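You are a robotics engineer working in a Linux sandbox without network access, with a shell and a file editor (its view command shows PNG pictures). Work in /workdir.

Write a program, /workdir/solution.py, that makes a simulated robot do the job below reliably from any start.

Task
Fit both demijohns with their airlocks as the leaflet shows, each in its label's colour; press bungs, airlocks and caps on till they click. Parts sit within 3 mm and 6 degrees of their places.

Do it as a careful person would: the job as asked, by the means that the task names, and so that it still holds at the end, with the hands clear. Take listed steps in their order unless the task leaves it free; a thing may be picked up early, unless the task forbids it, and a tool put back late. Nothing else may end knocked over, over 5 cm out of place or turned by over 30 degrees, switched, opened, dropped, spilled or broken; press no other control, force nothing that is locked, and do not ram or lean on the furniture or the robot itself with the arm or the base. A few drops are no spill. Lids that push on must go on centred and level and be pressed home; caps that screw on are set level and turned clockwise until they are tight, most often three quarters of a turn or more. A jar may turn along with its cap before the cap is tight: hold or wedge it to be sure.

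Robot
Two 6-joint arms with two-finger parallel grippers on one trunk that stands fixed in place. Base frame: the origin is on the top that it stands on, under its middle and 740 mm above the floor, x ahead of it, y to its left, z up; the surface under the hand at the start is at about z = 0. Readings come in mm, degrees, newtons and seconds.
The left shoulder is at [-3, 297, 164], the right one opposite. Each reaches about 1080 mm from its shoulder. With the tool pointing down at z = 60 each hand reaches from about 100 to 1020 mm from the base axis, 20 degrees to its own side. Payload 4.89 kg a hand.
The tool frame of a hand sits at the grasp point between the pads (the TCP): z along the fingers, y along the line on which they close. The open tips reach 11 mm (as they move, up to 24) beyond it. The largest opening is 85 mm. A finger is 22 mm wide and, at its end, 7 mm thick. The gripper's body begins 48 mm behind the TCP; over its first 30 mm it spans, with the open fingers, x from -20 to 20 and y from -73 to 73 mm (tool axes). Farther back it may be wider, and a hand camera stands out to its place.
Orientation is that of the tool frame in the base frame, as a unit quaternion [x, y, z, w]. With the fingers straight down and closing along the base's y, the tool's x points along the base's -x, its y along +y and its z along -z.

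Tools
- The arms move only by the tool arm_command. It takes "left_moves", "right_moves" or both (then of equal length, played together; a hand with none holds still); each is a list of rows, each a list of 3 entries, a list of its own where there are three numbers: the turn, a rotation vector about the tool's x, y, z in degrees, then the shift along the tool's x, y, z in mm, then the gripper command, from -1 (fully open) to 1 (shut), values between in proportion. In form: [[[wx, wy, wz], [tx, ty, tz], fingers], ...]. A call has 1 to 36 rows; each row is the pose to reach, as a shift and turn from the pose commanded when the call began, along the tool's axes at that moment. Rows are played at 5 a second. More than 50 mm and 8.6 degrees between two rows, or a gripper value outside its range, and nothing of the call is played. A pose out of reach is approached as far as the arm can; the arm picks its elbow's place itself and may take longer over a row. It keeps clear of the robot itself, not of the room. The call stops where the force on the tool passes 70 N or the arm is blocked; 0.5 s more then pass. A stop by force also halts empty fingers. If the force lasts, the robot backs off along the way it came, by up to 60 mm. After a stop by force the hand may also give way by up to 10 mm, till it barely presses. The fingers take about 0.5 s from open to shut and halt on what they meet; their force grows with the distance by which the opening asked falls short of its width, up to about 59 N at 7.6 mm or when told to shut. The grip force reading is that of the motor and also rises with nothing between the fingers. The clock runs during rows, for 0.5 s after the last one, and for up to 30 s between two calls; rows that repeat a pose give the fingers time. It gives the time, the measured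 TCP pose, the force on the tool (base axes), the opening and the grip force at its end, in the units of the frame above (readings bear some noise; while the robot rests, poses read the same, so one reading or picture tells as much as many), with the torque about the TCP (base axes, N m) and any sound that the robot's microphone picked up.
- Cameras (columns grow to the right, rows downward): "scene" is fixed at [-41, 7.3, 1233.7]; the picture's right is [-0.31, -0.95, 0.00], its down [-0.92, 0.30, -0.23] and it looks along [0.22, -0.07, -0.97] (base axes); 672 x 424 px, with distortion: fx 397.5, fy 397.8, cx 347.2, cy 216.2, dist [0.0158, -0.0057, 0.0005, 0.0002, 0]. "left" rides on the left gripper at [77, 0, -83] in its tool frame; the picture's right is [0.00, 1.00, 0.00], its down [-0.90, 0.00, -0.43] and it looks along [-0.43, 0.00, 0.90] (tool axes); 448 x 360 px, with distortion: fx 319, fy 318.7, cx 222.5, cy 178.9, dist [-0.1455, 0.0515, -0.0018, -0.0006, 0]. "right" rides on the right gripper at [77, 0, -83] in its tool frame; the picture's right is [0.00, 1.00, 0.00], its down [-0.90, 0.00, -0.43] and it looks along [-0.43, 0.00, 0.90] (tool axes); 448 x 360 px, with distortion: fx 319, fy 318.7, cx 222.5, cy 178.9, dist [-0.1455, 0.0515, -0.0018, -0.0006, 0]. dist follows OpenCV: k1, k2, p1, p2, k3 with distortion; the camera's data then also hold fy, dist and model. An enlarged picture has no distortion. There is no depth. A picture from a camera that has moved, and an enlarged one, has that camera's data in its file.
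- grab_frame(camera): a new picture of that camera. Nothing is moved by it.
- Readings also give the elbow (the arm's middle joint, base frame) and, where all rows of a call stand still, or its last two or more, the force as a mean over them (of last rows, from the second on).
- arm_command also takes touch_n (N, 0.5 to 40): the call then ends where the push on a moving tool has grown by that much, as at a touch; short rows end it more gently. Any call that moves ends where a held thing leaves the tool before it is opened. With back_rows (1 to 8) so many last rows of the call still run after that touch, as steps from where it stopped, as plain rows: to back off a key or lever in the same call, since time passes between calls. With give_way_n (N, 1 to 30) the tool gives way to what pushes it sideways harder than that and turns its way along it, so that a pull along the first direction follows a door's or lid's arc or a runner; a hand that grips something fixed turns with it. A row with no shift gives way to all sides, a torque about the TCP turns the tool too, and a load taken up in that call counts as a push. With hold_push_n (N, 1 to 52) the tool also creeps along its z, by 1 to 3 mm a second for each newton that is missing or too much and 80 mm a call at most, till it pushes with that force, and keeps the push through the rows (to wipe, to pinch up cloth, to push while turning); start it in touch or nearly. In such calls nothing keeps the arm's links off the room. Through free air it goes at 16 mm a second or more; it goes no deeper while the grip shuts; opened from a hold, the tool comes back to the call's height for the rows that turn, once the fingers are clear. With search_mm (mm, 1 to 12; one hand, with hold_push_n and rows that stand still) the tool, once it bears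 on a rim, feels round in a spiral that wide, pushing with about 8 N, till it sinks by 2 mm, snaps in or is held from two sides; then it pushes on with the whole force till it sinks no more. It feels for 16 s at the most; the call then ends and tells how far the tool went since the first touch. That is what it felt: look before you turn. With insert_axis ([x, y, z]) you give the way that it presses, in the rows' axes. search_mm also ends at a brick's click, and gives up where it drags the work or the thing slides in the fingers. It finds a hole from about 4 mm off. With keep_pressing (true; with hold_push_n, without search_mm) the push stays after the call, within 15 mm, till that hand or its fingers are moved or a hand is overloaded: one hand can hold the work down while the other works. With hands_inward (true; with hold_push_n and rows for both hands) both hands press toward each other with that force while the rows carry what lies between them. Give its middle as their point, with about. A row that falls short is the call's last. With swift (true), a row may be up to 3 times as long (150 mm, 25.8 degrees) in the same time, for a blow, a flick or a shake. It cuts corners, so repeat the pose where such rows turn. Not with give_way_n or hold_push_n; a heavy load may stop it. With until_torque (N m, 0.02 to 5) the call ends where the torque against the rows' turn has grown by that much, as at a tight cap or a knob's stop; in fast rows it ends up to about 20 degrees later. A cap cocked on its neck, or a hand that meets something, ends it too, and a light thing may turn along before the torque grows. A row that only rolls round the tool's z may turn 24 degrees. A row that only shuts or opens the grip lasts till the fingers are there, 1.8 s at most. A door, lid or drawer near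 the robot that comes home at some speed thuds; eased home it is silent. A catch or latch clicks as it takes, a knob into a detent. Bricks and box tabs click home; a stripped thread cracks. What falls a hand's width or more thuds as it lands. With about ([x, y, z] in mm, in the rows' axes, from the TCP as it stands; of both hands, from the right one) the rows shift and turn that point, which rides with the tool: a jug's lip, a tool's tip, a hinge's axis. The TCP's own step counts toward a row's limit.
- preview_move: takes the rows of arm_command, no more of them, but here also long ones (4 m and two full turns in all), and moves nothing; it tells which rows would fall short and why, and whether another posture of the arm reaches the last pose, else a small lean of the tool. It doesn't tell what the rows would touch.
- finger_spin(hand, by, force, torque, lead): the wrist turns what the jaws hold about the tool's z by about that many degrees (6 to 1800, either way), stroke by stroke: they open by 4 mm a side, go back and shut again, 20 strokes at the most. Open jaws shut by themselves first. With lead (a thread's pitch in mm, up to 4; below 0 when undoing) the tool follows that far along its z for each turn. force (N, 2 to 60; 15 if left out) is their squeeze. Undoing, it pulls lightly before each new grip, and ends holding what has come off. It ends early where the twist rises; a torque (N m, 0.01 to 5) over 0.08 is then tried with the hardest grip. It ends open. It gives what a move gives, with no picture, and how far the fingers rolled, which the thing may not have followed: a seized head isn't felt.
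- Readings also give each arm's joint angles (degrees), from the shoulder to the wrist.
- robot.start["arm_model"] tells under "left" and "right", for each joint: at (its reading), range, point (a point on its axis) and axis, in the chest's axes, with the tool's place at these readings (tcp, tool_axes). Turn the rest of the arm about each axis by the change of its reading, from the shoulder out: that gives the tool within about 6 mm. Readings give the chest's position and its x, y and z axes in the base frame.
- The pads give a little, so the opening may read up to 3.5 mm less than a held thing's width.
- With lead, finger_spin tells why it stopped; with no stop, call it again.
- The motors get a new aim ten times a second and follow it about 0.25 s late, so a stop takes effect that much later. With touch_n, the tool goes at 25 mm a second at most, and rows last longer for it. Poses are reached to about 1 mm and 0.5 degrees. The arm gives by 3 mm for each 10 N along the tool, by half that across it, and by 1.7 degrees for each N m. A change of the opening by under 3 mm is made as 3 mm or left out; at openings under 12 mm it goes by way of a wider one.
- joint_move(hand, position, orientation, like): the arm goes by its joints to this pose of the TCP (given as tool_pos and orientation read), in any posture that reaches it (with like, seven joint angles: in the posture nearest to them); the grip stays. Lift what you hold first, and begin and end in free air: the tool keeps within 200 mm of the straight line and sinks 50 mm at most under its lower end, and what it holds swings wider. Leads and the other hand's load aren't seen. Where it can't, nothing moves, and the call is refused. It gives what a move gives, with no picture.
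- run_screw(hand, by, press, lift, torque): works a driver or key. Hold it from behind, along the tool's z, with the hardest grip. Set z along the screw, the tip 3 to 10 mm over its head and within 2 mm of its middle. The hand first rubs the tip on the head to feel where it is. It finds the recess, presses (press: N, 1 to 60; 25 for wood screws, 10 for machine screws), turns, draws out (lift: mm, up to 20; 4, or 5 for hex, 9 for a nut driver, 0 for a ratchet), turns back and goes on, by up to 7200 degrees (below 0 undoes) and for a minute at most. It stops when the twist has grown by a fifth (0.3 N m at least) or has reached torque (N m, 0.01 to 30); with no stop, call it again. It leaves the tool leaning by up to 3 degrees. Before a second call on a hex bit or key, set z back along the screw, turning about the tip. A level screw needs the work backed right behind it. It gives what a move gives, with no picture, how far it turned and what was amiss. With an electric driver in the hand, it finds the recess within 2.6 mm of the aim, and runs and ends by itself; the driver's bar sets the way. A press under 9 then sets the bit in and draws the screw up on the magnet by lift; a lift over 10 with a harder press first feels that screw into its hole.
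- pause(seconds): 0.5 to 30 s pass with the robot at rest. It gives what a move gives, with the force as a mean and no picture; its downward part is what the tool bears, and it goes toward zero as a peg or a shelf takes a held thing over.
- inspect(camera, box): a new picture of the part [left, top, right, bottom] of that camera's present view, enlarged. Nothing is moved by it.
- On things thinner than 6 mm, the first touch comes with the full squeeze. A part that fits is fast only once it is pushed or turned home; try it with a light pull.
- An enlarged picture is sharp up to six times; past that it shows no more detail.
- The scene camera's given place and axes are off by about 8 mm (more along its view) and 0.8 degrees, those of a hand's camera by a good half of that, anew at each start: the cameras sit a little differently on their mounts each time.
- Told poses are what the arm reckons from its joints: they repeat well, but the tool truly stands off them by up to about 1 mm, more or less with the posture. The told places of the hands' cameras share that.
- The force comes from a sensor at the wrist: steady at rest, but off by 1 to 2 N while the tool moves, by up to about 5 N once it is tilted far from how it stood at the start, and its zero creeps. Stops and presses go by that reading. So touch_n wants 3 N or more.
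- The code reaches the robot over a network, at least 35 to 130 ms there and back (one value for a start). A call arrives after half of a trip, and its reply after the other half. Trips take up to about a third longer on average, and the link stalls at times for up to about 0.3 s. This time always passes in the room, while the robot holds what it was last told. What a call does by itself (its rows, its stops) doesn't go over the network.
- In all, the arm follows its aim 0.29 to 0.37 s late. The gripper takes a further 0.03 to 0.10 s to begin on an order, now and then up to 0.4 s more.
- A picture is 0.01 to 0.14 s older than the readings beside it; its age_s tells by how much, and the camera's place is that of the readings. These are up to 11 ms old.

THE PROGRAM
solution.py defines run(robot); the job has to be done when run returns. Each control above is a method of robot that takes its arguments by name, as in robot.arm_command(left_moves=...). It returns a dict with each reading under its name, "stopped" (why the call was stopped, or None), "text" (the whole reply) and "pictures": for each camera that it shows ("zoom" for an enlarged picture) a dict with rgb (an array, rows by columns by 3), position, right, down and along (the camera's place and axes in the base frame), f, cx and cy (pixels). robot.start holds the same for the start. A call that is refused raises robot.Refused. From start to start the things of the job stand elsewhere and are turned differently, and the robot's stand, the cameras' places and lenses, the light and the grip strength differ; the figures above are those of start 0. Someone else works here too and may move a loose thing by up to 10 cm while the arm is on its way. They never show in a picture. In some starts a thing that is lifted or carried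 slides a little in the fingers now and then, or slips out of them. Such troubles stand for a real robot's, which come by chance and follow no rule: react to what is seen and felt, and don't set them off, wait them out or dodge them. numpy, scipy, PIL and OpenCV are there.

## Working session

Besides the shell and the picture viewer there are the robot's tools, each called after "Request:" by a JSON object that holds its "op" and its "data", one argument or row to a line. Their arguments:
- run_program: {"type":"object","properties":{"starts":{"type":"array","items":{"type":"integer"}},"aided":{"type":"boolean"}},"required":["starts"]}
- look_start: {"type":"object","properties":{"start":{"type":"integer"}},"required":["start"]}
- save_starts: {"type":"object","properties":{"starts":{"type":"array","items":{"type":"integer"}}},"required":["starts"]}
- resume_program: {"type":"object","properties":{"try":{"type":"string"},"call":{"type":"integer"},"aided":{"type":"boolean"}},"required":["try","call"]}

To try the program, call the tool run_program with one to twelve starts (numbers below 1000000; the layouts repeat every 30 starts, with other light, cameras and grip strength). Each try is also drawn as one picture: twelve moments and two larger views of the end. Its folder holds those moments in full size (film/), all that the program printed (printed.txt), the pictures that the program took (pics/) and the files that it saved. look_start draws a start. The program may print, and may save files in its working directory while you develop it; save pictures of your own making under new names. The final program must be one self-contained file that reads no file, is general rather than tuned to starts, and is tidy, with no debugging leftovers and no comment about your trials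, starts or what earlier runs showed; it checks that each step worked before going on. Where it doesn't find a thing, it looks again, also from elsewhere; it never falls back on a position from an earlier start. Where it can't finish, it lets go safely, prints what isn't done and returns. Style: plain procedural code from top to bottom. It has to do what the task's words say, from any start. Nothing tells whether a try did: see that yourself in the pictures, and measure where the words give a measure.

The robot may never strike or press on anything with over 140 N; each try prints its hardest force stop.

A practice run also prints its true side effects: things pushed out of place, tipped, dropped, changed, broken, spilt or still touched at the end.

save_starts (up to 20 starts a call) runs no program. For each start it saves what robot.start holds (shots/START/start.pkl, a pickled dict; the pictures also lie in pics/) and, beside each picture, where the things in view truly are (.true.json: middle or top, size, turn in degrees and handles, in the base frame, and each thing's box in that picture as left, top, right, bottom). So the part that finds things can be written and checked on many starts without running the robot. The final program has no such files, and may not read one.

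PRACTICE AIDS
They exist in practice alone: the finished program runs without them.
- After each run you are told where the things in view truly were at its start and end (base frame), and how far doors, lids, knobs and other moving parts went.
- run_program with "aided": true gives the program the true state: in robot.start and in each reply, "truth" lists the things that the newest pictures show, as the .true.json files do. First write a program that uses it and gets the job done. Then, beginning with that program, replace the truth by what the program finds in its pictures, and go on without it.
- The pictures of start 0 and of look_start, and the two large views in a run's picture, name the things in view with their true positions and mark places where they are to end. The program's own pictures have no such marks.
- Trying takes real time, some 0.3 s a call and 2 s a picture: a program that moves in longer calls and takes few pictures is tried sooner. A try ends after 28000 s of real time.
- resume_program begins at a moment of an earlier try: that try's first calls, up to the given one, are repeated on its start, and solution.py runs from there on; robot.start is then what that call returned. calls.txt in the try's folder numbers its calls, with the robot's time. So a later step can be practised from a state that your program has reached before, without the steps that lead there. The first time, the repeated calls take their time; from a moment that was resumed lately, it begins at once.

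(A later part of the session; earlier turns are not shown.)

View /workdir/pics/m0.png

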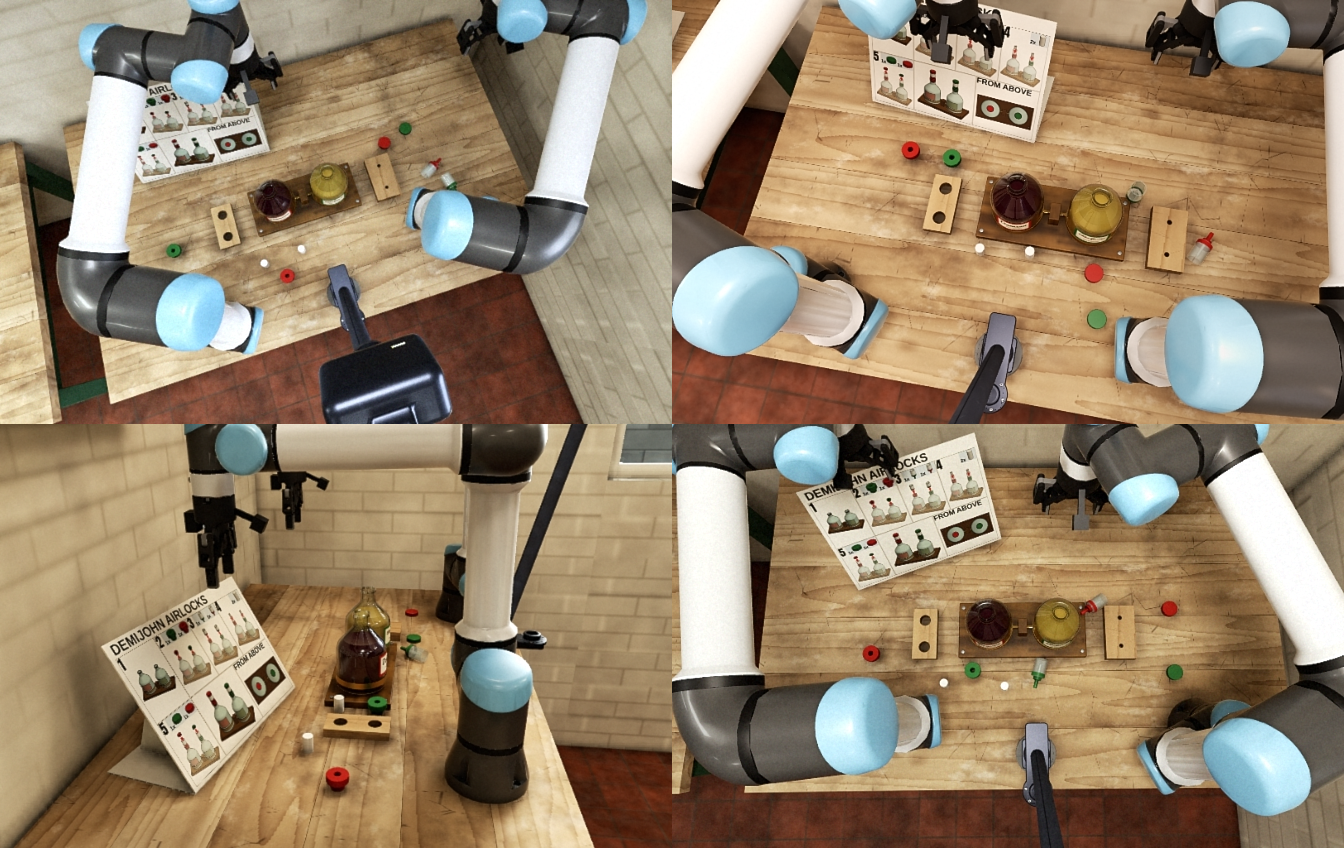

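View /workdir/pics/m1.png

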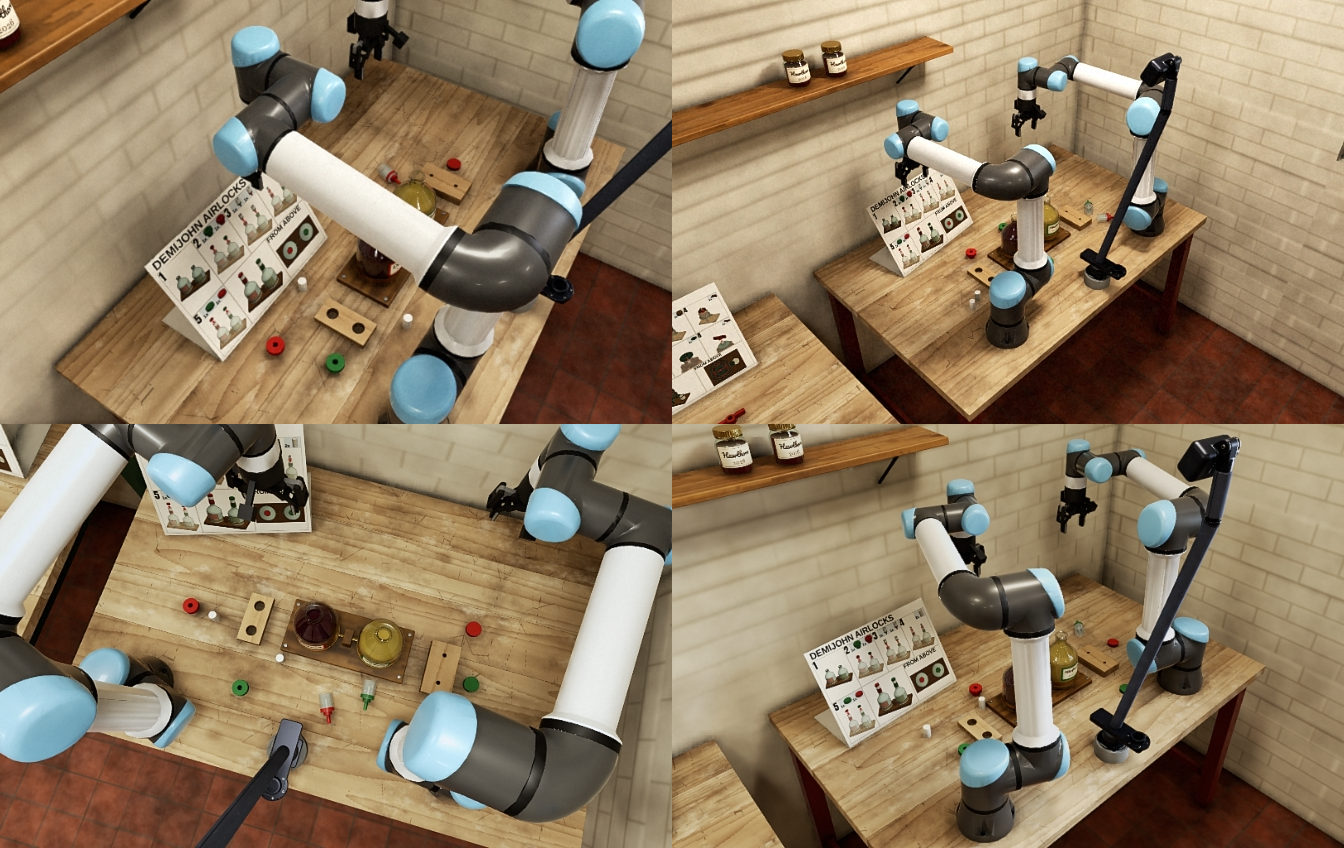

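View /workdir/pics/m3.png

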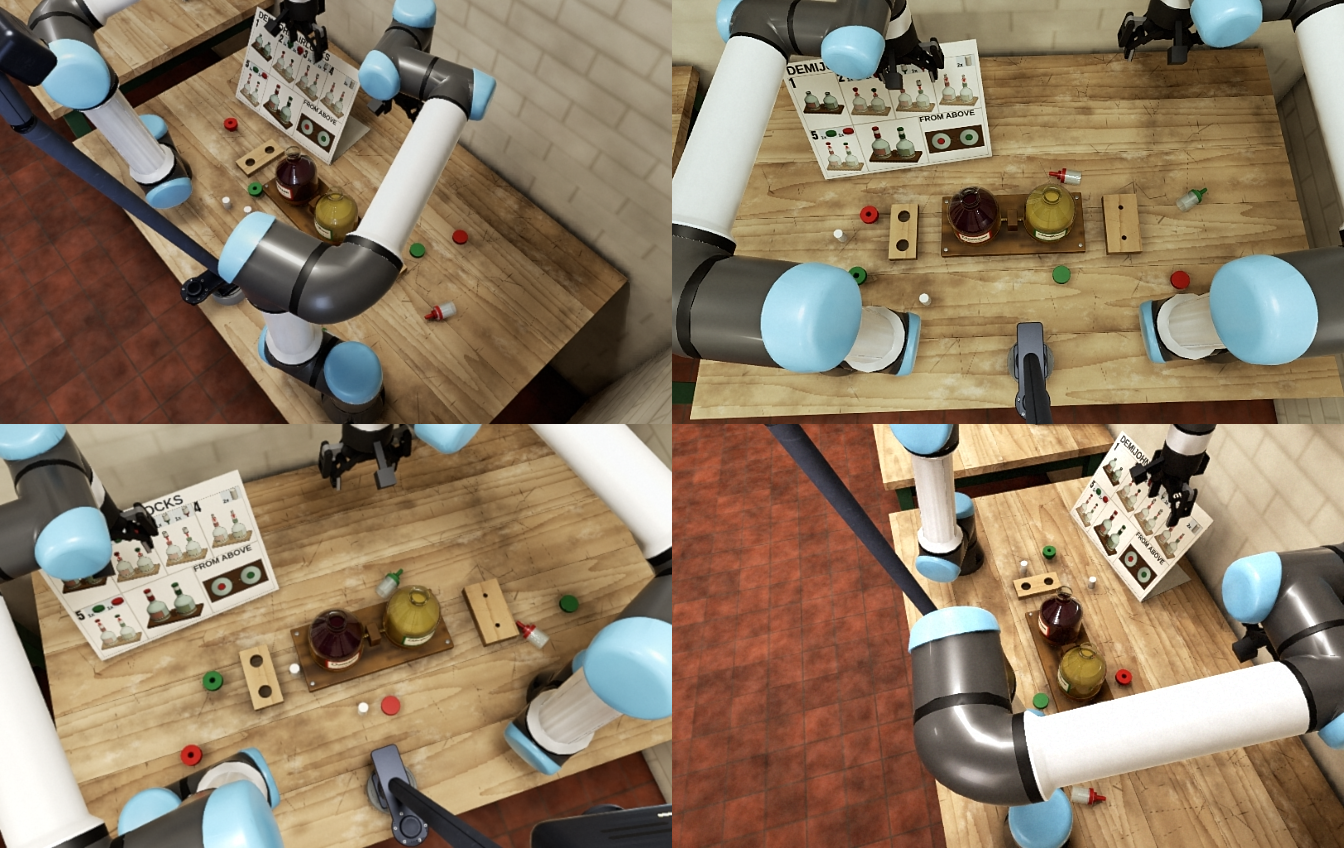

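```bash
cd /workdir; python3 -c "
import json,pickle
for s in range(20,30):
    d=json.load(open(f'shots/{s}/pics/000_scene.true.json'))
    print('---',s, '; '.join(f\"{t['name']} {[int(x) for x in t['centre']]} {int(t['yaw'])} {t['tilt']}\" for t in d['things']))
for s in range(30):
    st=pickle.load(open(f'shots/{s}/start.pkl','rb'))
    p=st['pictures']
    print(s,st['left_tool_pos'],st['right_tool_pos'],p['scene']['position'],p['scene']['f'],p['left']['f'],p['left']['rgb'].shape,st['arm_model']['left']['point'][0],st['arm_model']['right']['point'][0], st['chest position'])
"
cat > solution.py <<'EOF'
import numpy as np
from scipy.spatial.transform import Rotation as Rot

def run(robot):
    st = robot.start
    r = robot.inspect(camera="scene", box=[110, 0, 340, 170])
    print({k:(v if k!='rgb' else v.shape) for k,v in r['pictures']['zoom'].items()})
    print(r['text'])
    r = robot.inspect(camera="scene", box=[120, 40, 240, 130])
    r = robot.inspect(camera="scene", box=[210, 10, 330, 100])
    r = robot.inspect(camera="scene", box=[140, 80, 260, 170])
    r = robot.inspect(camera="scene", box=[280, 160, 440, 280])
    r = robot.inspect(camera="scene", box=[340, 220, 400, 275])
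    print({k:(v if k!='rgb' else v.shape) for k,v in r['pictures']['zoom'].items()})
    r = robot.joint_move(hand="left", position=[420,300,330], orientation=[0,1,0,0])
    print(r['text'])
    r = robot.arm_command(left_moves=[[[0,0,0],[0,0,10],-1]])
    print(r['text'], r['pictures'].keys())
    print([ (k) for k in r])
    r = robot.inspect(camera="left", box=[0, 0, 448, 360])
    print({k:(v if k!='rgb' else v.shape) for k,v in r['pictures']['zoom'].items()})
    r = robot.preview_move(left_moves=[[[0,90,0],[0,0,10],-1]])
    print(r)
EOF
```

```text
--- 20 bubble cup [121, 296, 18] 42 0; bubble cup [416, 240, 18] -1 0; red bung [139, 228, 15] 154 0; red airlock [91, -261, 18] 83 90; red airlock cap [366, 110, 6] 126 0; green bung [313, 513, 15] -126 0; green airlock [278, -357, 18] -35 90; green airlock cap [461, -52, 6] -58 0; airlock leaflet [573, 410, 133] -85 0
--- 21 bubble cup [243, 496, 18] 1 0; red bung [377, 316, 15] -34 0; red airlock [446, 76, 18] 110 90; red airlock cap [443, -18, 6] 94 0; green bung [349, 464, 15] -37 0; green airlock [204, -334, 18] -120 90; green airlock cap [145, 28, 6] -176 0; airlock leaflet [604, 416, 133] -81 0; airlock block [260, -180, 14] -90 0; bung block [260, 340, 10] -90 0
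--- 22 bubble cup [191, -6, 18] -34 0; bubble cup [212, 373, 18] -137 0; red bung [444, 135, 15] -52 0; red airlock [505, -280, 18] -53 90; green bung [192, 64, 15] 39 0; green airlock [442, -197, 39] -34 0; green airlock cap [223, -113, 6] -5 0; airlock leaflet [629, 292, 133] -84 0; airlock block [310, -330, 14] -90 0
--- 23 bubble cup [359, 209, 18] -41 0; bubble cup [363, 156, 18] 30 0; red bung [366, 399, 15] -121 0; red airlock [331, -339, 18] 119 90; red airlock cap [1, -193, 6] -18 0; green airlock [138, 29, 18] 58 90; green airlock cap [233, -376, 6] -107 0; airlock leaflet [516, 352, 133] -91 0; bung block [260, 290, 10] -90 0
--- 24 bubble cup [215, 160, 18] -64 0; bubble cup [308, 449, 18] 38 0; red bung [474, 302, 15] 163 0; red airlock [165, -307, 18] -20 90; red airlock cap [404, -428, 6] -18 0; green bung [233, 395, 15] 92 0; green airlock [286, -171, 18] 175 90; airlock block [310, -230, 14] -90 0
--- 25 bubble cup [467, 140, 18] -95 0; bubble cup [434, 322, 18] -8 0; red bung [173, 181, 15] -160 0; red airlock [518, -55, 18] -100 90; red airlock cap [141, -185, 6] 136 0; green bung [175, 264, 15] -59 0; green airlock [424, -122, 18] -90 90; green airlock cap [460, -276, 6] -48 0; airlock leaflet [673, 317, 133] -88 0; bung block [310, 290, 10] -90 0; airlock block [310, -230, 14] -90 0
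--- 26 bubble cup [313, 360, 18] -34 0; bubble cup [421, 165, 18] -28 0; red bung [422, 476, 15] 63 0; red airlock [493, -74, 18] 152 90; red airlock cap [113, -221, 6] -66 0; green bung [423, 251, 15] -114 0; green airlock [114, 10, 18] -113 90; green airlock cap [162, -357, 6] -125 0; airlock leaflet [625, 417, 133] -105 0
--- 27 bubble cup [448, 366, 18] -15 0; bubble cup [447, 124, 18] -67 0; red bung [221, 122, 15] 108 0; red airlock [436, -226, 18] -131 90; red airlock cap [301, -393, 6] 170 0; green bung [469, 26, 15] -89 0; green airlock [157, -54, 18] -5 90; green airlock cap [60, -191, 6] 116 0; airlock leaflet [600, 289, 133] -92 0; airlock block [310, -230, 14] -90 0; bung block [310, 290, 10] -90 0
--- 28 bubble cup [320, 223, 18] 114 0; bubble cup [486, 362, 18] 102 0; red bung [286, 409, 15] 135 0; red airlock [444, 22, 18] -103 90; red airlock cap [168, -311, 6] 161 0; green bung [421, 265, 15] -98 0; green airlock [204, 111, 18] 109 90; green airlock cap [379, -334, 6] -79 0; airlock leaflet [653, 311, 133] -79 0; airlock block [310, -230, 14] -90 0; bung block [310, 290, 10] -90 0
--- 29 bubble cup [459, 43, 18] 69 0; red bung [325, 372, 15] 23 0; red airlock [63, -192, 18] 102 90; red airlock cap [87, -88, 6] -80 0; green bung [115, 39, 15] -2 0; green airlock [465, -357, 18] 180 90; green airlock cap [392, -454, 6] -43 0; airlock leaflet [603, 287, 133] -90 0; airlock block [260, -280, 14] -90 0
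0 [471.1, 60.8, 434.5] [423.5, -478.4, 426.3] [ -41.     7.3 1233.7] 397.5 319.0 (360, 448, 3) [60.0, 420.0, 0.0] [60.0, -420.0, 0.0] [0.2, -0.1, 164.0]
1 [456.1, 131.3, 416.3] [506.7, -240.6, 400.5] [ -44.6  -73.4 1151.6] 517.8 319.0 (360, 448, 3) [60.0, 420.0, 0.0] [60.0, -420.0, 0.0] [-0.0, 0.0, 163.9]
2 [569.4, 303.5, 334.8] [530.8, -182.1, 336.3] [ 205.6 1314.3  648.9] 575.7 319.0 (360, 448, 3) [60.0, 420.0, 0.0] [60.0, -420.0, 0.0] [-0.1, -0.0, 164.1]
3 [552.9, 338.1, 380.3] [470.9, -58.6, 391.6] [  60.4   50.  1150.1] 429.9 319.0 (360, 448, 3) [60.0, 420.0, 0.0] [60.0, -420.0, 0.0] [-0.0, 0.2, 164.0]
4 [492.6, 267.9, 411.9] [534.0, -172.0, 366.4] [ -40.4  849.6 1218.5] 575.7 319.0 (360, 448, 3) [60.0, 420.0, 0.0] [60.0, -420.0, 0.0] [0.1, 0.1, 164.1]
5 [583.4, 368.6, 362.7] [536.8, -164.0, 378.4] [-895.1 1372.7 1507.6] 575.7 319.0 (360, 448, 3) [60.0, 420.0, 0.0] [60.0, -420.0, 0.0] [0.1, -0.0, 164.1]
6 [458.1, 124.6, 410.8] [589.1, -353.3, 347.2] [  72.4 -127.8 1185.3] 438.3 319.0 (360, 448, 3) [60.0, 420.0, 0.0] [60.0, -420.0, 0.0] [0.0, -0.2, 163.9]
7 [554.0, 87.7, 370.8] [597.4, -431.1, 375.3] [-699.6 1002.1 1226.7] 575.7 319.0 (360, 448, 3) [60.0, 420.0, 0.0] [60.0, -420.0, 0.0] [-0.1, 0.0, 164.1]
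8 [455.9, 131.7, 428.6] [485.9, -280.9, 432.4] [ -35.4   67.9 1176.4] 390.7 319.0 (360, 448, 3) [60.0, 420.0, 0.0] [60.0, -420.0, 0.0] [-0.1, 0.0, 163.9]
9 [508.6, 237.3, 412.4] [455.5, -133.3, 420.5] [-912.8 -711.8 1334. ] 575.7 319.0 (360, 448, 3) [60.0, 420.0, 0.0] [60.0, -420.0, 0.0] [-0.1, -0.0, 163.9]
10 [495.8, 263.3, 403.9] [653.6, -282.1, 271.5] [-164.2 1411.7 1196.9] 575.7 319.0 (360, 448, 3) [60.0, 420.0, 0.0] [60.0, -420.0, 0.0] [-0.2, -0.2, 164.1]
11 [472.1, -43.2, 402.2] [493.1, -543.6, 348.1] [100.4 914.2 769.3] 492.1 319.0 (360, 448, 3) [60.0, 420.0, 0.0] [60.0, -420.0, 0.0] [0.1, -0.1, 163.8]
12 [437.1, 186.3, 428.7] [459.0, -121.1, 416.2] [-153.2 -653.5 1321.4] 542.9 319.0 (360, 448, 3) [60.0, 420.0, 0.0] [60.0, -420.0, 0.0] [-0.1, -0.0, 163.9]
13 [517.2, 217.4, 335.7] [507.1, -240.1, 394.7] [ -66.1   18.  1150.8] 501.1 319.0 (360, 448, 3) [60.0, 420.0, 0.0] [60.0, -420.0, 0.0] [0.0, 0.1, 164.0]
14 [450.6, 333.5, 409.6] [468.5, -76.6, 416.6] [ -55.8  144.1 1210.8] 560.4 319.0 (360, 448, 3) [60.0, 420.0, 0.0] [60.0, -420.0, 0.0] [-0.1, 0.1, 164.1]
15 [469.2, 72.4, 416.7] [455.6, -327.6, 426.5] [ -12.2 -534.3 1048.4] 434.1 319.0 (360, 448, 3) [60.0, 420.0, 0.0] [60.0, -420.0, 0.0] [-0.0, -0.1, 163.9]
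16 [564.2, 421.5, 343.8] [468.7, -74.5, 415.2] [-447.4  848.  1047.6] 575.7 319.0 (360, 448, 3) [60.0, 420.0, 0.0] [60.0, -420.0, 0.0] [0.1, -0.2, 164.1]
17 [561.0, 5.8, 331.9] [471.7, -368.8, 346.8] [  3.7 850.4 607.7] 528.7 319.0 (360, 448, 3) [60.0, 420.0, 0.0] [60.0, -420.0, 0.0] [-0.0, 0.0, 164.1]
18 [464.9, 97.0, 375.4] [488.7, -396.2, 403.7] [-370.9 1164.9 1482.1] 575.7 319.0 (360, 448, 3) [60.0, 420.0, 0.0] [60.0, -420.0, 0.0] [-0.1, 0.1, 163.9]
19 [543.7, 138.8, 342.4] [615.3, -408.7, 349.2] [-371.4 -676.4  556.2] 497.8 319.0 (360, 448, 3) [60.0, 420.0, 0.0] [60.0, -420.0, 0.0] [-0.0, -0.2, 164.1]
20 [460.9, 395.0, 423.7] [465.2, -95.1, 392.6] [-152.  -648.6 1338.8] 515.3 319.0 (360, 448, 3) [60.0, 420.0, 0.0] [60.0, -420.0, 0.0] [0.1, 0.2, 164.1]
21 [479.4, 291.1, 377.1] [464.4, -97.7, 375.2] [ 26.6 939.  746.2] 491.1 319.0 (360, 448, 3) [60.0, 420.0, 0.0] [60.0, -420.0, 0.0] [0.1, 0.0, 163.9]
22 [560.8, -9.6, 337.5] [532.7, -524.7, 346.9] [ 78.7 766.6 807.7] 415.1 319.0 (360, 448, 3) [60.0, 420.0, 0.0] [60.0, -420.0, 0.0] [-0.1, 0.2, 164.2]
23 [418.0, 374.8, 383.5] [474.0, 32.0, 394.9] [-172.5  176.6 1195.1] 477.1 319.0 (360, 448, 3) [60.0, 420.0, 0.0] [60.0, -420.0, 0.0] [-0.1, 0.1, 164.1]
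24 [458.6, 122.7, 406.7] [487.7, -277.6, 396.6] [  28.6 -640.2  972.9] 444.5 319.0 (360, 448, 3) [60.0, 420.0, 0.0] [60.0, -420.0, 0.0] [-0.1, 0.2, 163.9]
25 [505.5, 243.6, 365.3] [564.7, -214.7, 334.4] [  1.7 859.  768.4] 566.2 319.0 (360, 448, 3) [60.0, 420.0, 0.0] [60.0, -420.0, 0.0] [-0.1, 0.0, 163.9]
26 [438.4, 445.9, 424.2] [474.8, -8.1, 389.1] [-234.5 1198.6  997. ] 575.7 319.0 (360, 448, 3) [60.0, 420.0, 0.0] [60.0, -420.0, 0.0] [0.0, -0.2, 164.1]
27 [506.3, 241.5, 391.6] [459.4, -120.3, 386.5] [ -26.8   48.8 1190.9] 516.6 319.0 (360, 448, 3) [60.0, 420.0, 0.0] [60.0, -420.0, 0.0] [0.1, 0.1, 164.2]
28 [477.2, 512.6, 359.8] [388.5, -4.5, 369.9] [  18.5 -100.3 1168.6] 465.5 319.0 (360, 448, 3) [60.0, 420.0, 0.0] [60.0, -420.0, 0.0] [0.2, -0.2, 164.0]
29 [535.3, 167.9, 391.3] [501.6, -251.6, 368.4] [ 94.2 872.1 723.4] 500.1 319.0 (360, 448, 3) [60.0, 420.0, 0.0] [60.0, -420.0, 0.0] [0.1, 0.1, 164.0]
```

Request:
{"op": "run_program", "data": {
  "starts": [3],
  "aided": true
}}

```text
start 3: the program ran to its end; ended at 3 s after 10 calls; force stops 0; side effects: none; picture: runs/004_start3/film.png
truly, at the start (base frame, mm): bubble cup middle [177.0, 234.0, 18.0], turned -120.0 degrees; bubble cup middle [168.0, 77.0, 18.0], turned 132.0 degrees; red bung middle [256.0, 427.0, 15.0], turned 114.0 degrees; red airlock middle [383.0, -160.0, 21.0], turned -138.0 degrees; red airlock cap middle [378.0, -372.0, 6.0], turned 165.0 degrees; green bung middle [210.0, 161.0, 15.0], turned -8.0 degrees; green airlock middle [201.0, -11.0, 18.0], turned -15.0 degrees; green airlock cap middle [203.0, -373.0, 6.0], turned 53.0 degrees; airlock leaflet middle [601.0, 317.0, 133.0], turned -69.0 degrees; airlock block middle [310.0, -230.0, 14.0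], turned -90.0 degrees; bung block middle [310.0, 290.0, 10.0], turned -90.0 degrees
truly, at the end (base frame, mm): bubble cup middle [177.0, 234.0, 18.0], turned -120.0 degrees; bubble cup middle [168.0, 77.0, 18.0], turned 132.0 degrees; red bung middle [256.0, 427.0, 15.0], turned 114.0 degrees; red airlock middle [383.0, -160.0, 21.0], turned -138.0 degrees; red airlock cap middle [378.0, -372.0, 6.0], turned 165.0 degrees; green bung middle [210.0, 161.0, 15.0], turned -8.0 degrees; green airlock middle [201.0, -11.0, 18.0], turned -15.0 degrees; green airlock cap middle [203.0, -373.0, 6.0], turned 53.0 degrees; airlock leaflet middle [601.0, 317.0, 133.0], turned -69.0 degrees; bung block middle [310.0, 290.0, 10.0], turned -90.0 degrees; airlock block middle [310.0, -230.0, 14.0], turned -90.0 degrees
about the tool's z of: [170.0, -170.0]
chest position: [-0.0, 0.2, 164.0]
chest axes: [[1.0, 0.0, 0.0], [0.0, 1.0, 0.0], [0.0, 0.0, 1.0]] dict_keys([])
['stopped', 'text', 'clock', 'left_tool_pos', 'left_orientation', 'left_contact_force', 'left_wrist_torque', 'left_grip_width', 'left_finger_force', 'left_joint angles', 'left_elbow', 'right_tool_pos', 'right_orientation', 'right_contact_force', 'right_wrist_torque', 'right_grip_width', 'right_finger_force', 'right_joint angles', 'right_elbow', "left joints allow a turn about the tool's z of", 'chest position', 'chest axes', 'truth', 'pictures']
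{'position': array([341.9, 299.2, 402.7]), 'right': array([-1.5e-03,  1.0e+00, -7.0e-04]), 'down': array([0.903 , 0.0017, 0.4296]), 'along': array([ 4.296e-01, -1.000e-04, -9.030e-01]), 'f': 287.1, 'cx': 221.8, 'cy': 176.9, 'age_s': 0.029, 'rgb': (358, 448, 3)}
{'stopped': None, 'text': 'every row is in reach', 'every row is in reach': '', 'truth': [{'name': 'bubble cup', 'centre': [177.0, 234.0, 18.0], 'size': [21.0, 21.0, 36.0], 'yaw': -120.0, 'tilt': 0, 'foot_top_z': [0.0, 36.0]}, {'name': 'bubble cup', 'centre': [168.0, 77.0, 18.0], 'size': [21.0, 21.0, 36.0], 'yaw': 132.0, 'tilt': 0, 'foot_top_z': [0.0, 36.0]}, {'name': 'red bung', 'centre': [256.0, 427.0, 15.0], 'size': [42.0, 42.0, 30.0], 'yaw': 114.0, 'tilt': 0, 'foot_top_z': [0.0, 30.0]}, {'name': 'red airlock', 'centre': [383.0, -160.0, 21.0], 'size': [36.0, 36.0, 78.0], 'yaw': -138.0, 'tilt': 95, 'foot_top_z': [-7.0, 49.0]}, {'name': 'red airlock cap', 'centre': [378.0, -372.0, 6.0], 'size': [42.0, 42.0, 12.0], 'yaw': 165.0, 'tilt': 0, 'foot_top_z': [0.0, 12.0]}, {'name': 'green bung', 'centre': [210.0, 161.0, 15.0], 'size': [42.0, 42.0, 30.0], 'yaw': -8.0, 'tilt': 0, 'foot_top_z': [0.0, 30.0]}, {'name': 'green airlock', 'centre': [201.0, -11.0, 18.0], 'size': [36.0, 36.0, 78.0], 'yaw': -15.0, 'tilt': 90, 'foot_top_z': [0.0, 36.0]}, {'name': 'green airlock cap', 'centre': [203.0, -373.0, 6.0], 'size': [42.0, 42.0, 12.0], 'yaw': 53.0, 'tilt': 0, 'foot_top_z': [0.0, 12.0]}, {'name': 'airlock leaflet', 'centre': [601.0, 317.0, 133.0], 'size': [420.0, 193.0, 265.0], 'yaw': -69.0, 'tilt': 0, 'foot_top_z': [0.0, 265.0]}, {'name': 'bung block', 'centre': [310.0, 290.0, 10.0], 'size': [64.0, 136.0, 20.0], 'yaw': -90.0, 'tilt': 0, 'foot_top_z': [0.0, 20.0]}, {'name': 'airlock block', 'centre': [310.0, -230.0, 14.0], 'size':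 [80.0, 144.0, 28.0], 'yaw': -90.0, 'tilt': 0, 'foot_top_z': [0.0, 28.0]}], 'pictures': {}}
```

```bash
cd /workdir; ls -R runs/004_start3; cut -c1-600 runs/004_start3/printed.txt | head -80; cat runs/004_start3/calls.txt; cat runs/004_start3/pics/*zoom*.json | head -c 1500
```

```text
runs/004_start3:
calls.txt
film
film.png
pics
printed.txt
solution.py

runs/004_start3/film:
00_0s.png
01_0s.png
02_0s.png
03_0s.png
04_0s.png
05_0s.png
06_3s.png
07_3s.png
08_3s.png
09_3s.png
10_3s.png
11_3s.png

runs/004_start3/pics:
000_left.json
000_left.png
000_right.json
000_right.png
000_scene.json
000_scene.png
001_zoom.json
001_zoom.png
002_zoom.json
002_zoom.png
003_zoom.json
003_zoom.png
004_zoom.json
004_zoom.png
005_zoom.json
005_zoom.png
006_zoom.json
006_zoom.png
009_zoom.json
009_zoom.png
{'position': array([  60.4,   50. , 1150.1]), 'right': array([-0.0071, -1.    ,  0.    ]), 'down': array([-0.9818,  0.0069, -0.19  ]), 'along': array([ 0.19  , -0.0013, -0.9818]), 'f': 1072.6, 'cx': 639.6, 'cy': 537.2, 'age_s': 0.042, 'rgb': (422, 672, 3)}
2.49 times; it has an f, cx and cy of its own
{'position': array([  60.4,   50. , 1150.1]), 'right': array([-0.0071, -1.    ,  0.    ]), 'down': array([-0.9818,  0.0069, -0.19  ]), 'along': array([ 0.19  , -0.0013, -0.9818]), 'f': 3308.3, 'cx': 160.6, 'cy': -29.3, 'age_s': 0.043, 'rgb': (422, 672, 3)}
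clock: 1.8
left_tool_pos: [419.8, 299.8, 330.4]
left_orientation: [-0.001, 1.0, 0.0, 0.002]
left_contact_force: [0.3, 0.4, 0.4]
left_wrist_torque: [-0.06, 0.07, 0.03]
left_grip_width: 85.2
left_finger_force: 0.0
left_joint angles: [-2.2, -18.9, 0.0, 108.0, 89.3, 90.0, -2.1]
left_elbow: [-77.0, 408.0, 565.9]
right_tool_pos: [470.6, -58.4, 391.6]
right_orientation: [0.0, 1.0, 0.0, 0.0]
right_contact_force: [-0.2, 0.1, 0.4]
right_wrist_torque: [-0.02, -0.04, 0.0]
right_grip_width: 85.2
right_finger_force: 0.2
right_joint angles: [27.2, 5.6, 0.0, 77.6, 83.2, 90.0, 27.2]
right_elbow: [92.9, -394.9, 587.0]
chest position: [-0.1, 0.2, 164.0]
chest axes: [[1.0, 0.0001, 0.0], [-0.0001, 1.0, 0.0], [0.0, 0.0, 1.0]]
clock: 2.8
left_tool_pos: [420.2, 299.8, 320.1]
left_orientation: [0.0, 1.0, 0.0, 0.0]
left_contact_force: [0.1, 0.2, 0.9]
left_wrist_torque: [-0.01, 0.02, 0.03]
left_grip_width: 85.2
left_finger_force: 0.0
left_joint angles: [-2.2, -18.8, 0.0, 109.4, 90.6, 90.0, -2.2]
left_elbow: [-76.1, 408.0, 566.0]
right_tool_pos: [470.9, -58.6, 391.6]
right_orientation: [0.0, 1.0, 0.0, 0.0]
right_contact_force: [0.1, 0.1, 0.3]
right_wrist_torque: [-0.02, 0.01, 0.0]
right_grip_width: 85.2
right_finger_force: 0.0
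right_joint angles: [27.1, 5.6, 0.0, 77.6, 83.2, 90.0, 27.2]
right_elbow: [92.9, -394.9, 587.0]
left joints allow a turn about the tool's z of: [170.0, -170.0]
chest position: [-0.0, 0.2, 164.0]
chest axes: [[1.0, 0.0, 0.0], [0.0, 1.0, 0.0], [0.0, 0.0, 1.0]] dict_keys([])
['stopped', 'text', 'clock', 'left_tool_pos', 'left_orientation', 'left_contact_force', 'left_wrist_torque', 'left_grip_width', 'left_finger_force', 'left_joint angles', 'left_elbow', 'right_tool_pos', 'right_orientation', 'right_contact_force', 'right_wrist_torque', 'right_grip_width', 'right_finger_force', 'right_joint angles', 'right_elbow', "left joints allow a turn about the tool's z of", 'chest position', 'chest axes', 'truth', 'pictures']
{'position': array([341.9, 299.2, 402.7]), 'right': array([-1.5e-03,  1.0e+00, -7.0e-04]), 'down': array([0.903 , 0.0017, 0.4296]), 'along': array([ 4.296e-01, -1.000e-04, -9.030e-01]), 'f': 287.1, 'cx': 221.8, 'cy': 176.9, 'age_s': 0.029, 'rgb': (358, 448, 3)}
{'stopped': None, 'text': 'every row is in reach', 'every row is in reach': '', 'truth': [{'name': 'bubble cup', 'centre': [177.0, 234.0, 18.0], 'size': [21.0, 21.0, 36.0], 'yaw': -120.0, 'tilt': 0, 'foot_top_z': [0.0, 36.0]}, {'name': 'bubble cup', 'centre': [168.0, 77.0, 18.0], 'size': [21.0, 21.0, 36.0], 'yaw': 132.0, 'tilt': 0, 'foot_top_z': [0.0, 36.0]}, {'name': 'red bung', 'centre': [256.0, 427.0, 15.0], 'size': [42.0, 42.0, 30.0], 'yaw': 114.0, 'tilt': 0, 'foot_top_z': [0.0, 30.0]}, {'name': 'red airlock', 'centre': [383.0, -160.0, 21.0], 'size': [36.0, 36.0, 78.0], 'yaw': -138.0, 'til
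1 0.1 s inspect
2 0.1 s inspect
3 0.2 s inspect
4 0.3 s inspect
5 0.4 s inspect
6 0.4 s inspect
7 1.8 s joint_move
8 2.8 s arm_command
9 2.8 s inspect
10 2.9 s preview_move
{"position": [60.4, 50.0, 1150.1], "right": [-0.0071, -1.0, 0.0], "down": [-0.9818, 0.0069, -0.19], "along": [0.19, -0.0013, -0.9818], "f": 1072.6, "cx": 639.6, "cy": 537.2, "age_s": 0.042}{"position": [60.4, 50.0, 1150.1], "right": [-0.0071, -1.0, 0.0], "down": [-0.9818, 0.0069, -0.19], "along": [0.19, -0.0013, -0.9818], "f": 2023.9, "cx": 1120.3, "cy": 826.5, "age_s": 0.045}{"position": [60.4, 50.0, 1150.1], "right": [-0.0071, -1.0, 0.0], "down": [-0.9818, 0.0069, -0.19], "along": [0.19, -0.0013, -0.9818], "f": 2027.7, "cx": 699.3, "cy": 968.9, "age_s": 0.024}{"position": [60.4, 50.0, 1150.1], "right": [-0.0071, -1.0, 0.0], "down": [-0.9818, 0.0069, -0.19], "along": [0.19, -0.0013, -0.9818], "f": 2022.1, "cx": 1026.4, "cy": 638.9, "age_s": 0.027}{"position": [60.4, 50.0, 1150.1], "right": [-0.0071, -1.0, 0.0], "down": [-0.9818, 0.0069, -0.19], "along": [0.19, -0.0013, -0.9818], "f": 1515.2, "cx": 290.9, "cy": 197.7, "age_s": 0.04}{"position": [60.4, 50.0, 1150.1], "right": [-0.0071, -1.0, 0.0], "down": [-0.9818, 0.0069, -0.19], "along": [0.19, -0.0013, -0.9818], "f": 3308.3, "cx": 160.6, "cy": -29.3, "age_s": 0.043}{"position": [341.9, 299.2, 402.7], "right": [-0.0015, 1.0, -0.0007], "down": [0.903, 0.0017, 0.4296], "along": [0.4296, -0.0001, -0.903], "f": 287.1, "cx": 221.8, "cy": 176.9, "age_s": 0.029}
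```

```bash
cd /workdir; cat > mont.py <<'EOF'
import sys,cv2,numpy as np
# usage: mont.py out cols scale files...
out=sys.argv[1]; cols=int(sys.argv[2]); sc=float(sys.argv[3]); fs=sys.argv[4:]
ims=[cv2.imread(f) for f in fs]
ims=[cv2.resize(i,None,fx=sc,fy=sc,interpolation=cv2.INTER_AREA if sc<1 else cv2.INTER_CUBIC) for i in ims]
H=max(i.shape[0] for i in ims); W=max(i.shape[1] for i in ims)
rows=(len(ims)+cols-1)//cols
M=np.zeros((rows*H,cols*W,3),np.uint8)
for k,i in enumerate(ims):
    y,x=(k//cols)*H,(k%cols)*W
    M[y:y+i.shape[0],x:x+i.shape[1]]=i
    cv2.putText(M,fs[k].split('/')[-1][:-4],(x+3,y+12),0,0.42,(255,255,0),1)
cv2.imwrite(out,M)
EOF
python3 mont.py pics/a.png 2 1 runs/004_start3/pics/00[2-6]_zoom.png runs/004_start3/pics/009_zoom.png
```

```text
(no output)
```

View /workdir/pics/a.png

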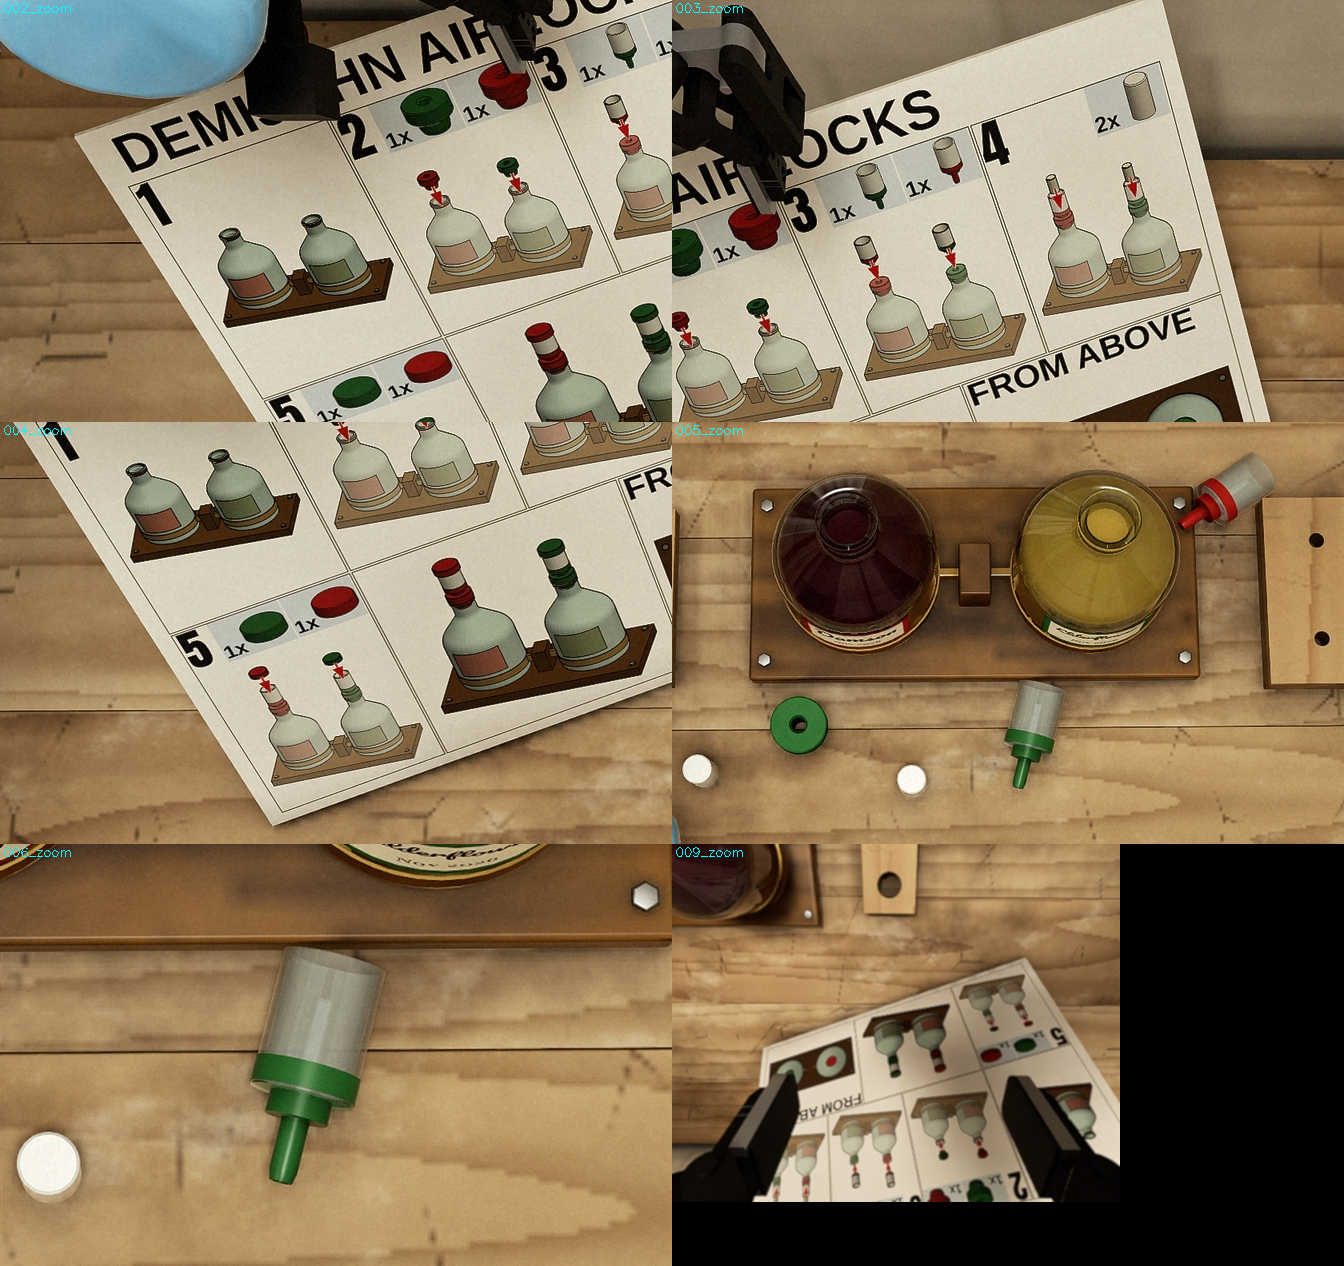

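```bash
cd /workdir; cat > kin0.py <<'EOF'
import pickle,numpy as np
from scipy.spatial.transform import Rotation as Rot
np.set_printoptions(precision=3,suppress=True,linewidth=150)
for s in (0,7):
  st=pickle.load(open(f'shots/{s}/start.pkl','rb'))
  for h in ('left','right'):
    m=st['arm_model'][h]
    T=np.eye(4); print(h)
    for i in (0,1,3,4,5,6):
        p=np.array(m['point'][i]);a=np.array(m['axis'][i]);a/=np.linalg.norm(a)
        print(i,T[:3,:3]@p+T[:3,3],T[:3,:3]@a)
        E=np.eye(4);E[:3,:3]=Rot.from_rotvec(-np.radians(m['at'][i])*a).as_matrix();E[:3,3]=p-E[:3,:3]@p
        T=T@E
    print('tcp',T[:3,:3]@m['tcp']+T[:3,3]);print(T[:3,:3]@np.array(m['tool_axes']).T)
EOF
python3 kin0.py; python3 -c "
import pickle,cv2,numpy as np
ims=[pickle.load(open(f'shots/{s}/start.pkl','rb'))['pictures']['scene']['rgb'] for s in (9,19,16,17,23,29)]
m=np.vstack([np.hstack(ims[:2]),np.hstack(ims[2:4]),np.hstack(ims[4:])])
cv2.imwrite(f'pics/a.png',m[:,:,::-1])
"
```

```text
left
0 [ 60. 420.   0.] [ 0.  0. -1.]
1 [ 60.008 282.032   0.   ] [-0.  1.  0.]
3 [ 59.938 412.971 425.017] [-0.  1.  0.]
4 [ 59.917 412.985 817.017] [ 0. -1. -0.]
5 [ 59.943 286.019 817.017] [1. 0. 0.]
6 [159.947 186.044 817.026] [-0.  1. -0.]
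tcp [159.941  44.044 817.089]
[[-1.  0.  0.]
 [-0. -0. -1.]
 [-0. -1.  0.]]
right
0 [  60. -420.    0.] [0. 0. 1.]
1 [  60.006 -281.974    0.   ] [-0.  1.  0.]
3 [  60.004 -412.957  425.001] [-0.  1. -0.]
4 [  59.958 -413.03   817.001] [ 0. -1.  0.]
5 [  59.964 -286.031  817.001] [-1. -0.  0.]
6 [ 159.936 -185.985  817.002] [-0.  1. -0.]
tcp [159.978 -43.985 817.011]
[[-1.  0. -0.]
 [-0.  0.  1.]
 [ 0.  1. -0.]]
left
0 [ 60. 420.   0.] [ 0.  0. -1.]
1 [ 60.045 282.03    0.   ] [-0.  1.  0.]
3 [ 59.97  412.97  425.024] [-0.  1. -0.]
4 [ 60.024 413.032 817.042] [ 0. -1. -0.]
5 [ 60.071 285.982 817.042] [ 1.  0. -0.]
6 [160.083 186.003 817.058] [-0.  1. -0.]
tcp [160.114  44.003 817.063]
[[-1.  0.  0.]
 [-0. -0. -1.]
 [-0. -1.  0.]]
right
0 [  60. -420.    0.] [0. 0. 1.]
1 [  60.042 -281.992    0.   ] [0. 1. 0.]
3 [  59.952 -412.969  425.029] [0. 1. 0.]
4 [  59.947 -412.992  817.081] [-0. -1. -0.]
5 [  59.954 -286.     817.081] [-1.  0.  0.]
6 [ 159.934 -185.994  817.1  ] [ 0.  1. -0.]
tcp [159.928 -43.994 817.104]
[[-1.  0.  0.]
 [ 0.  0.  1.]
 [ 0.  1. -0.]]
```

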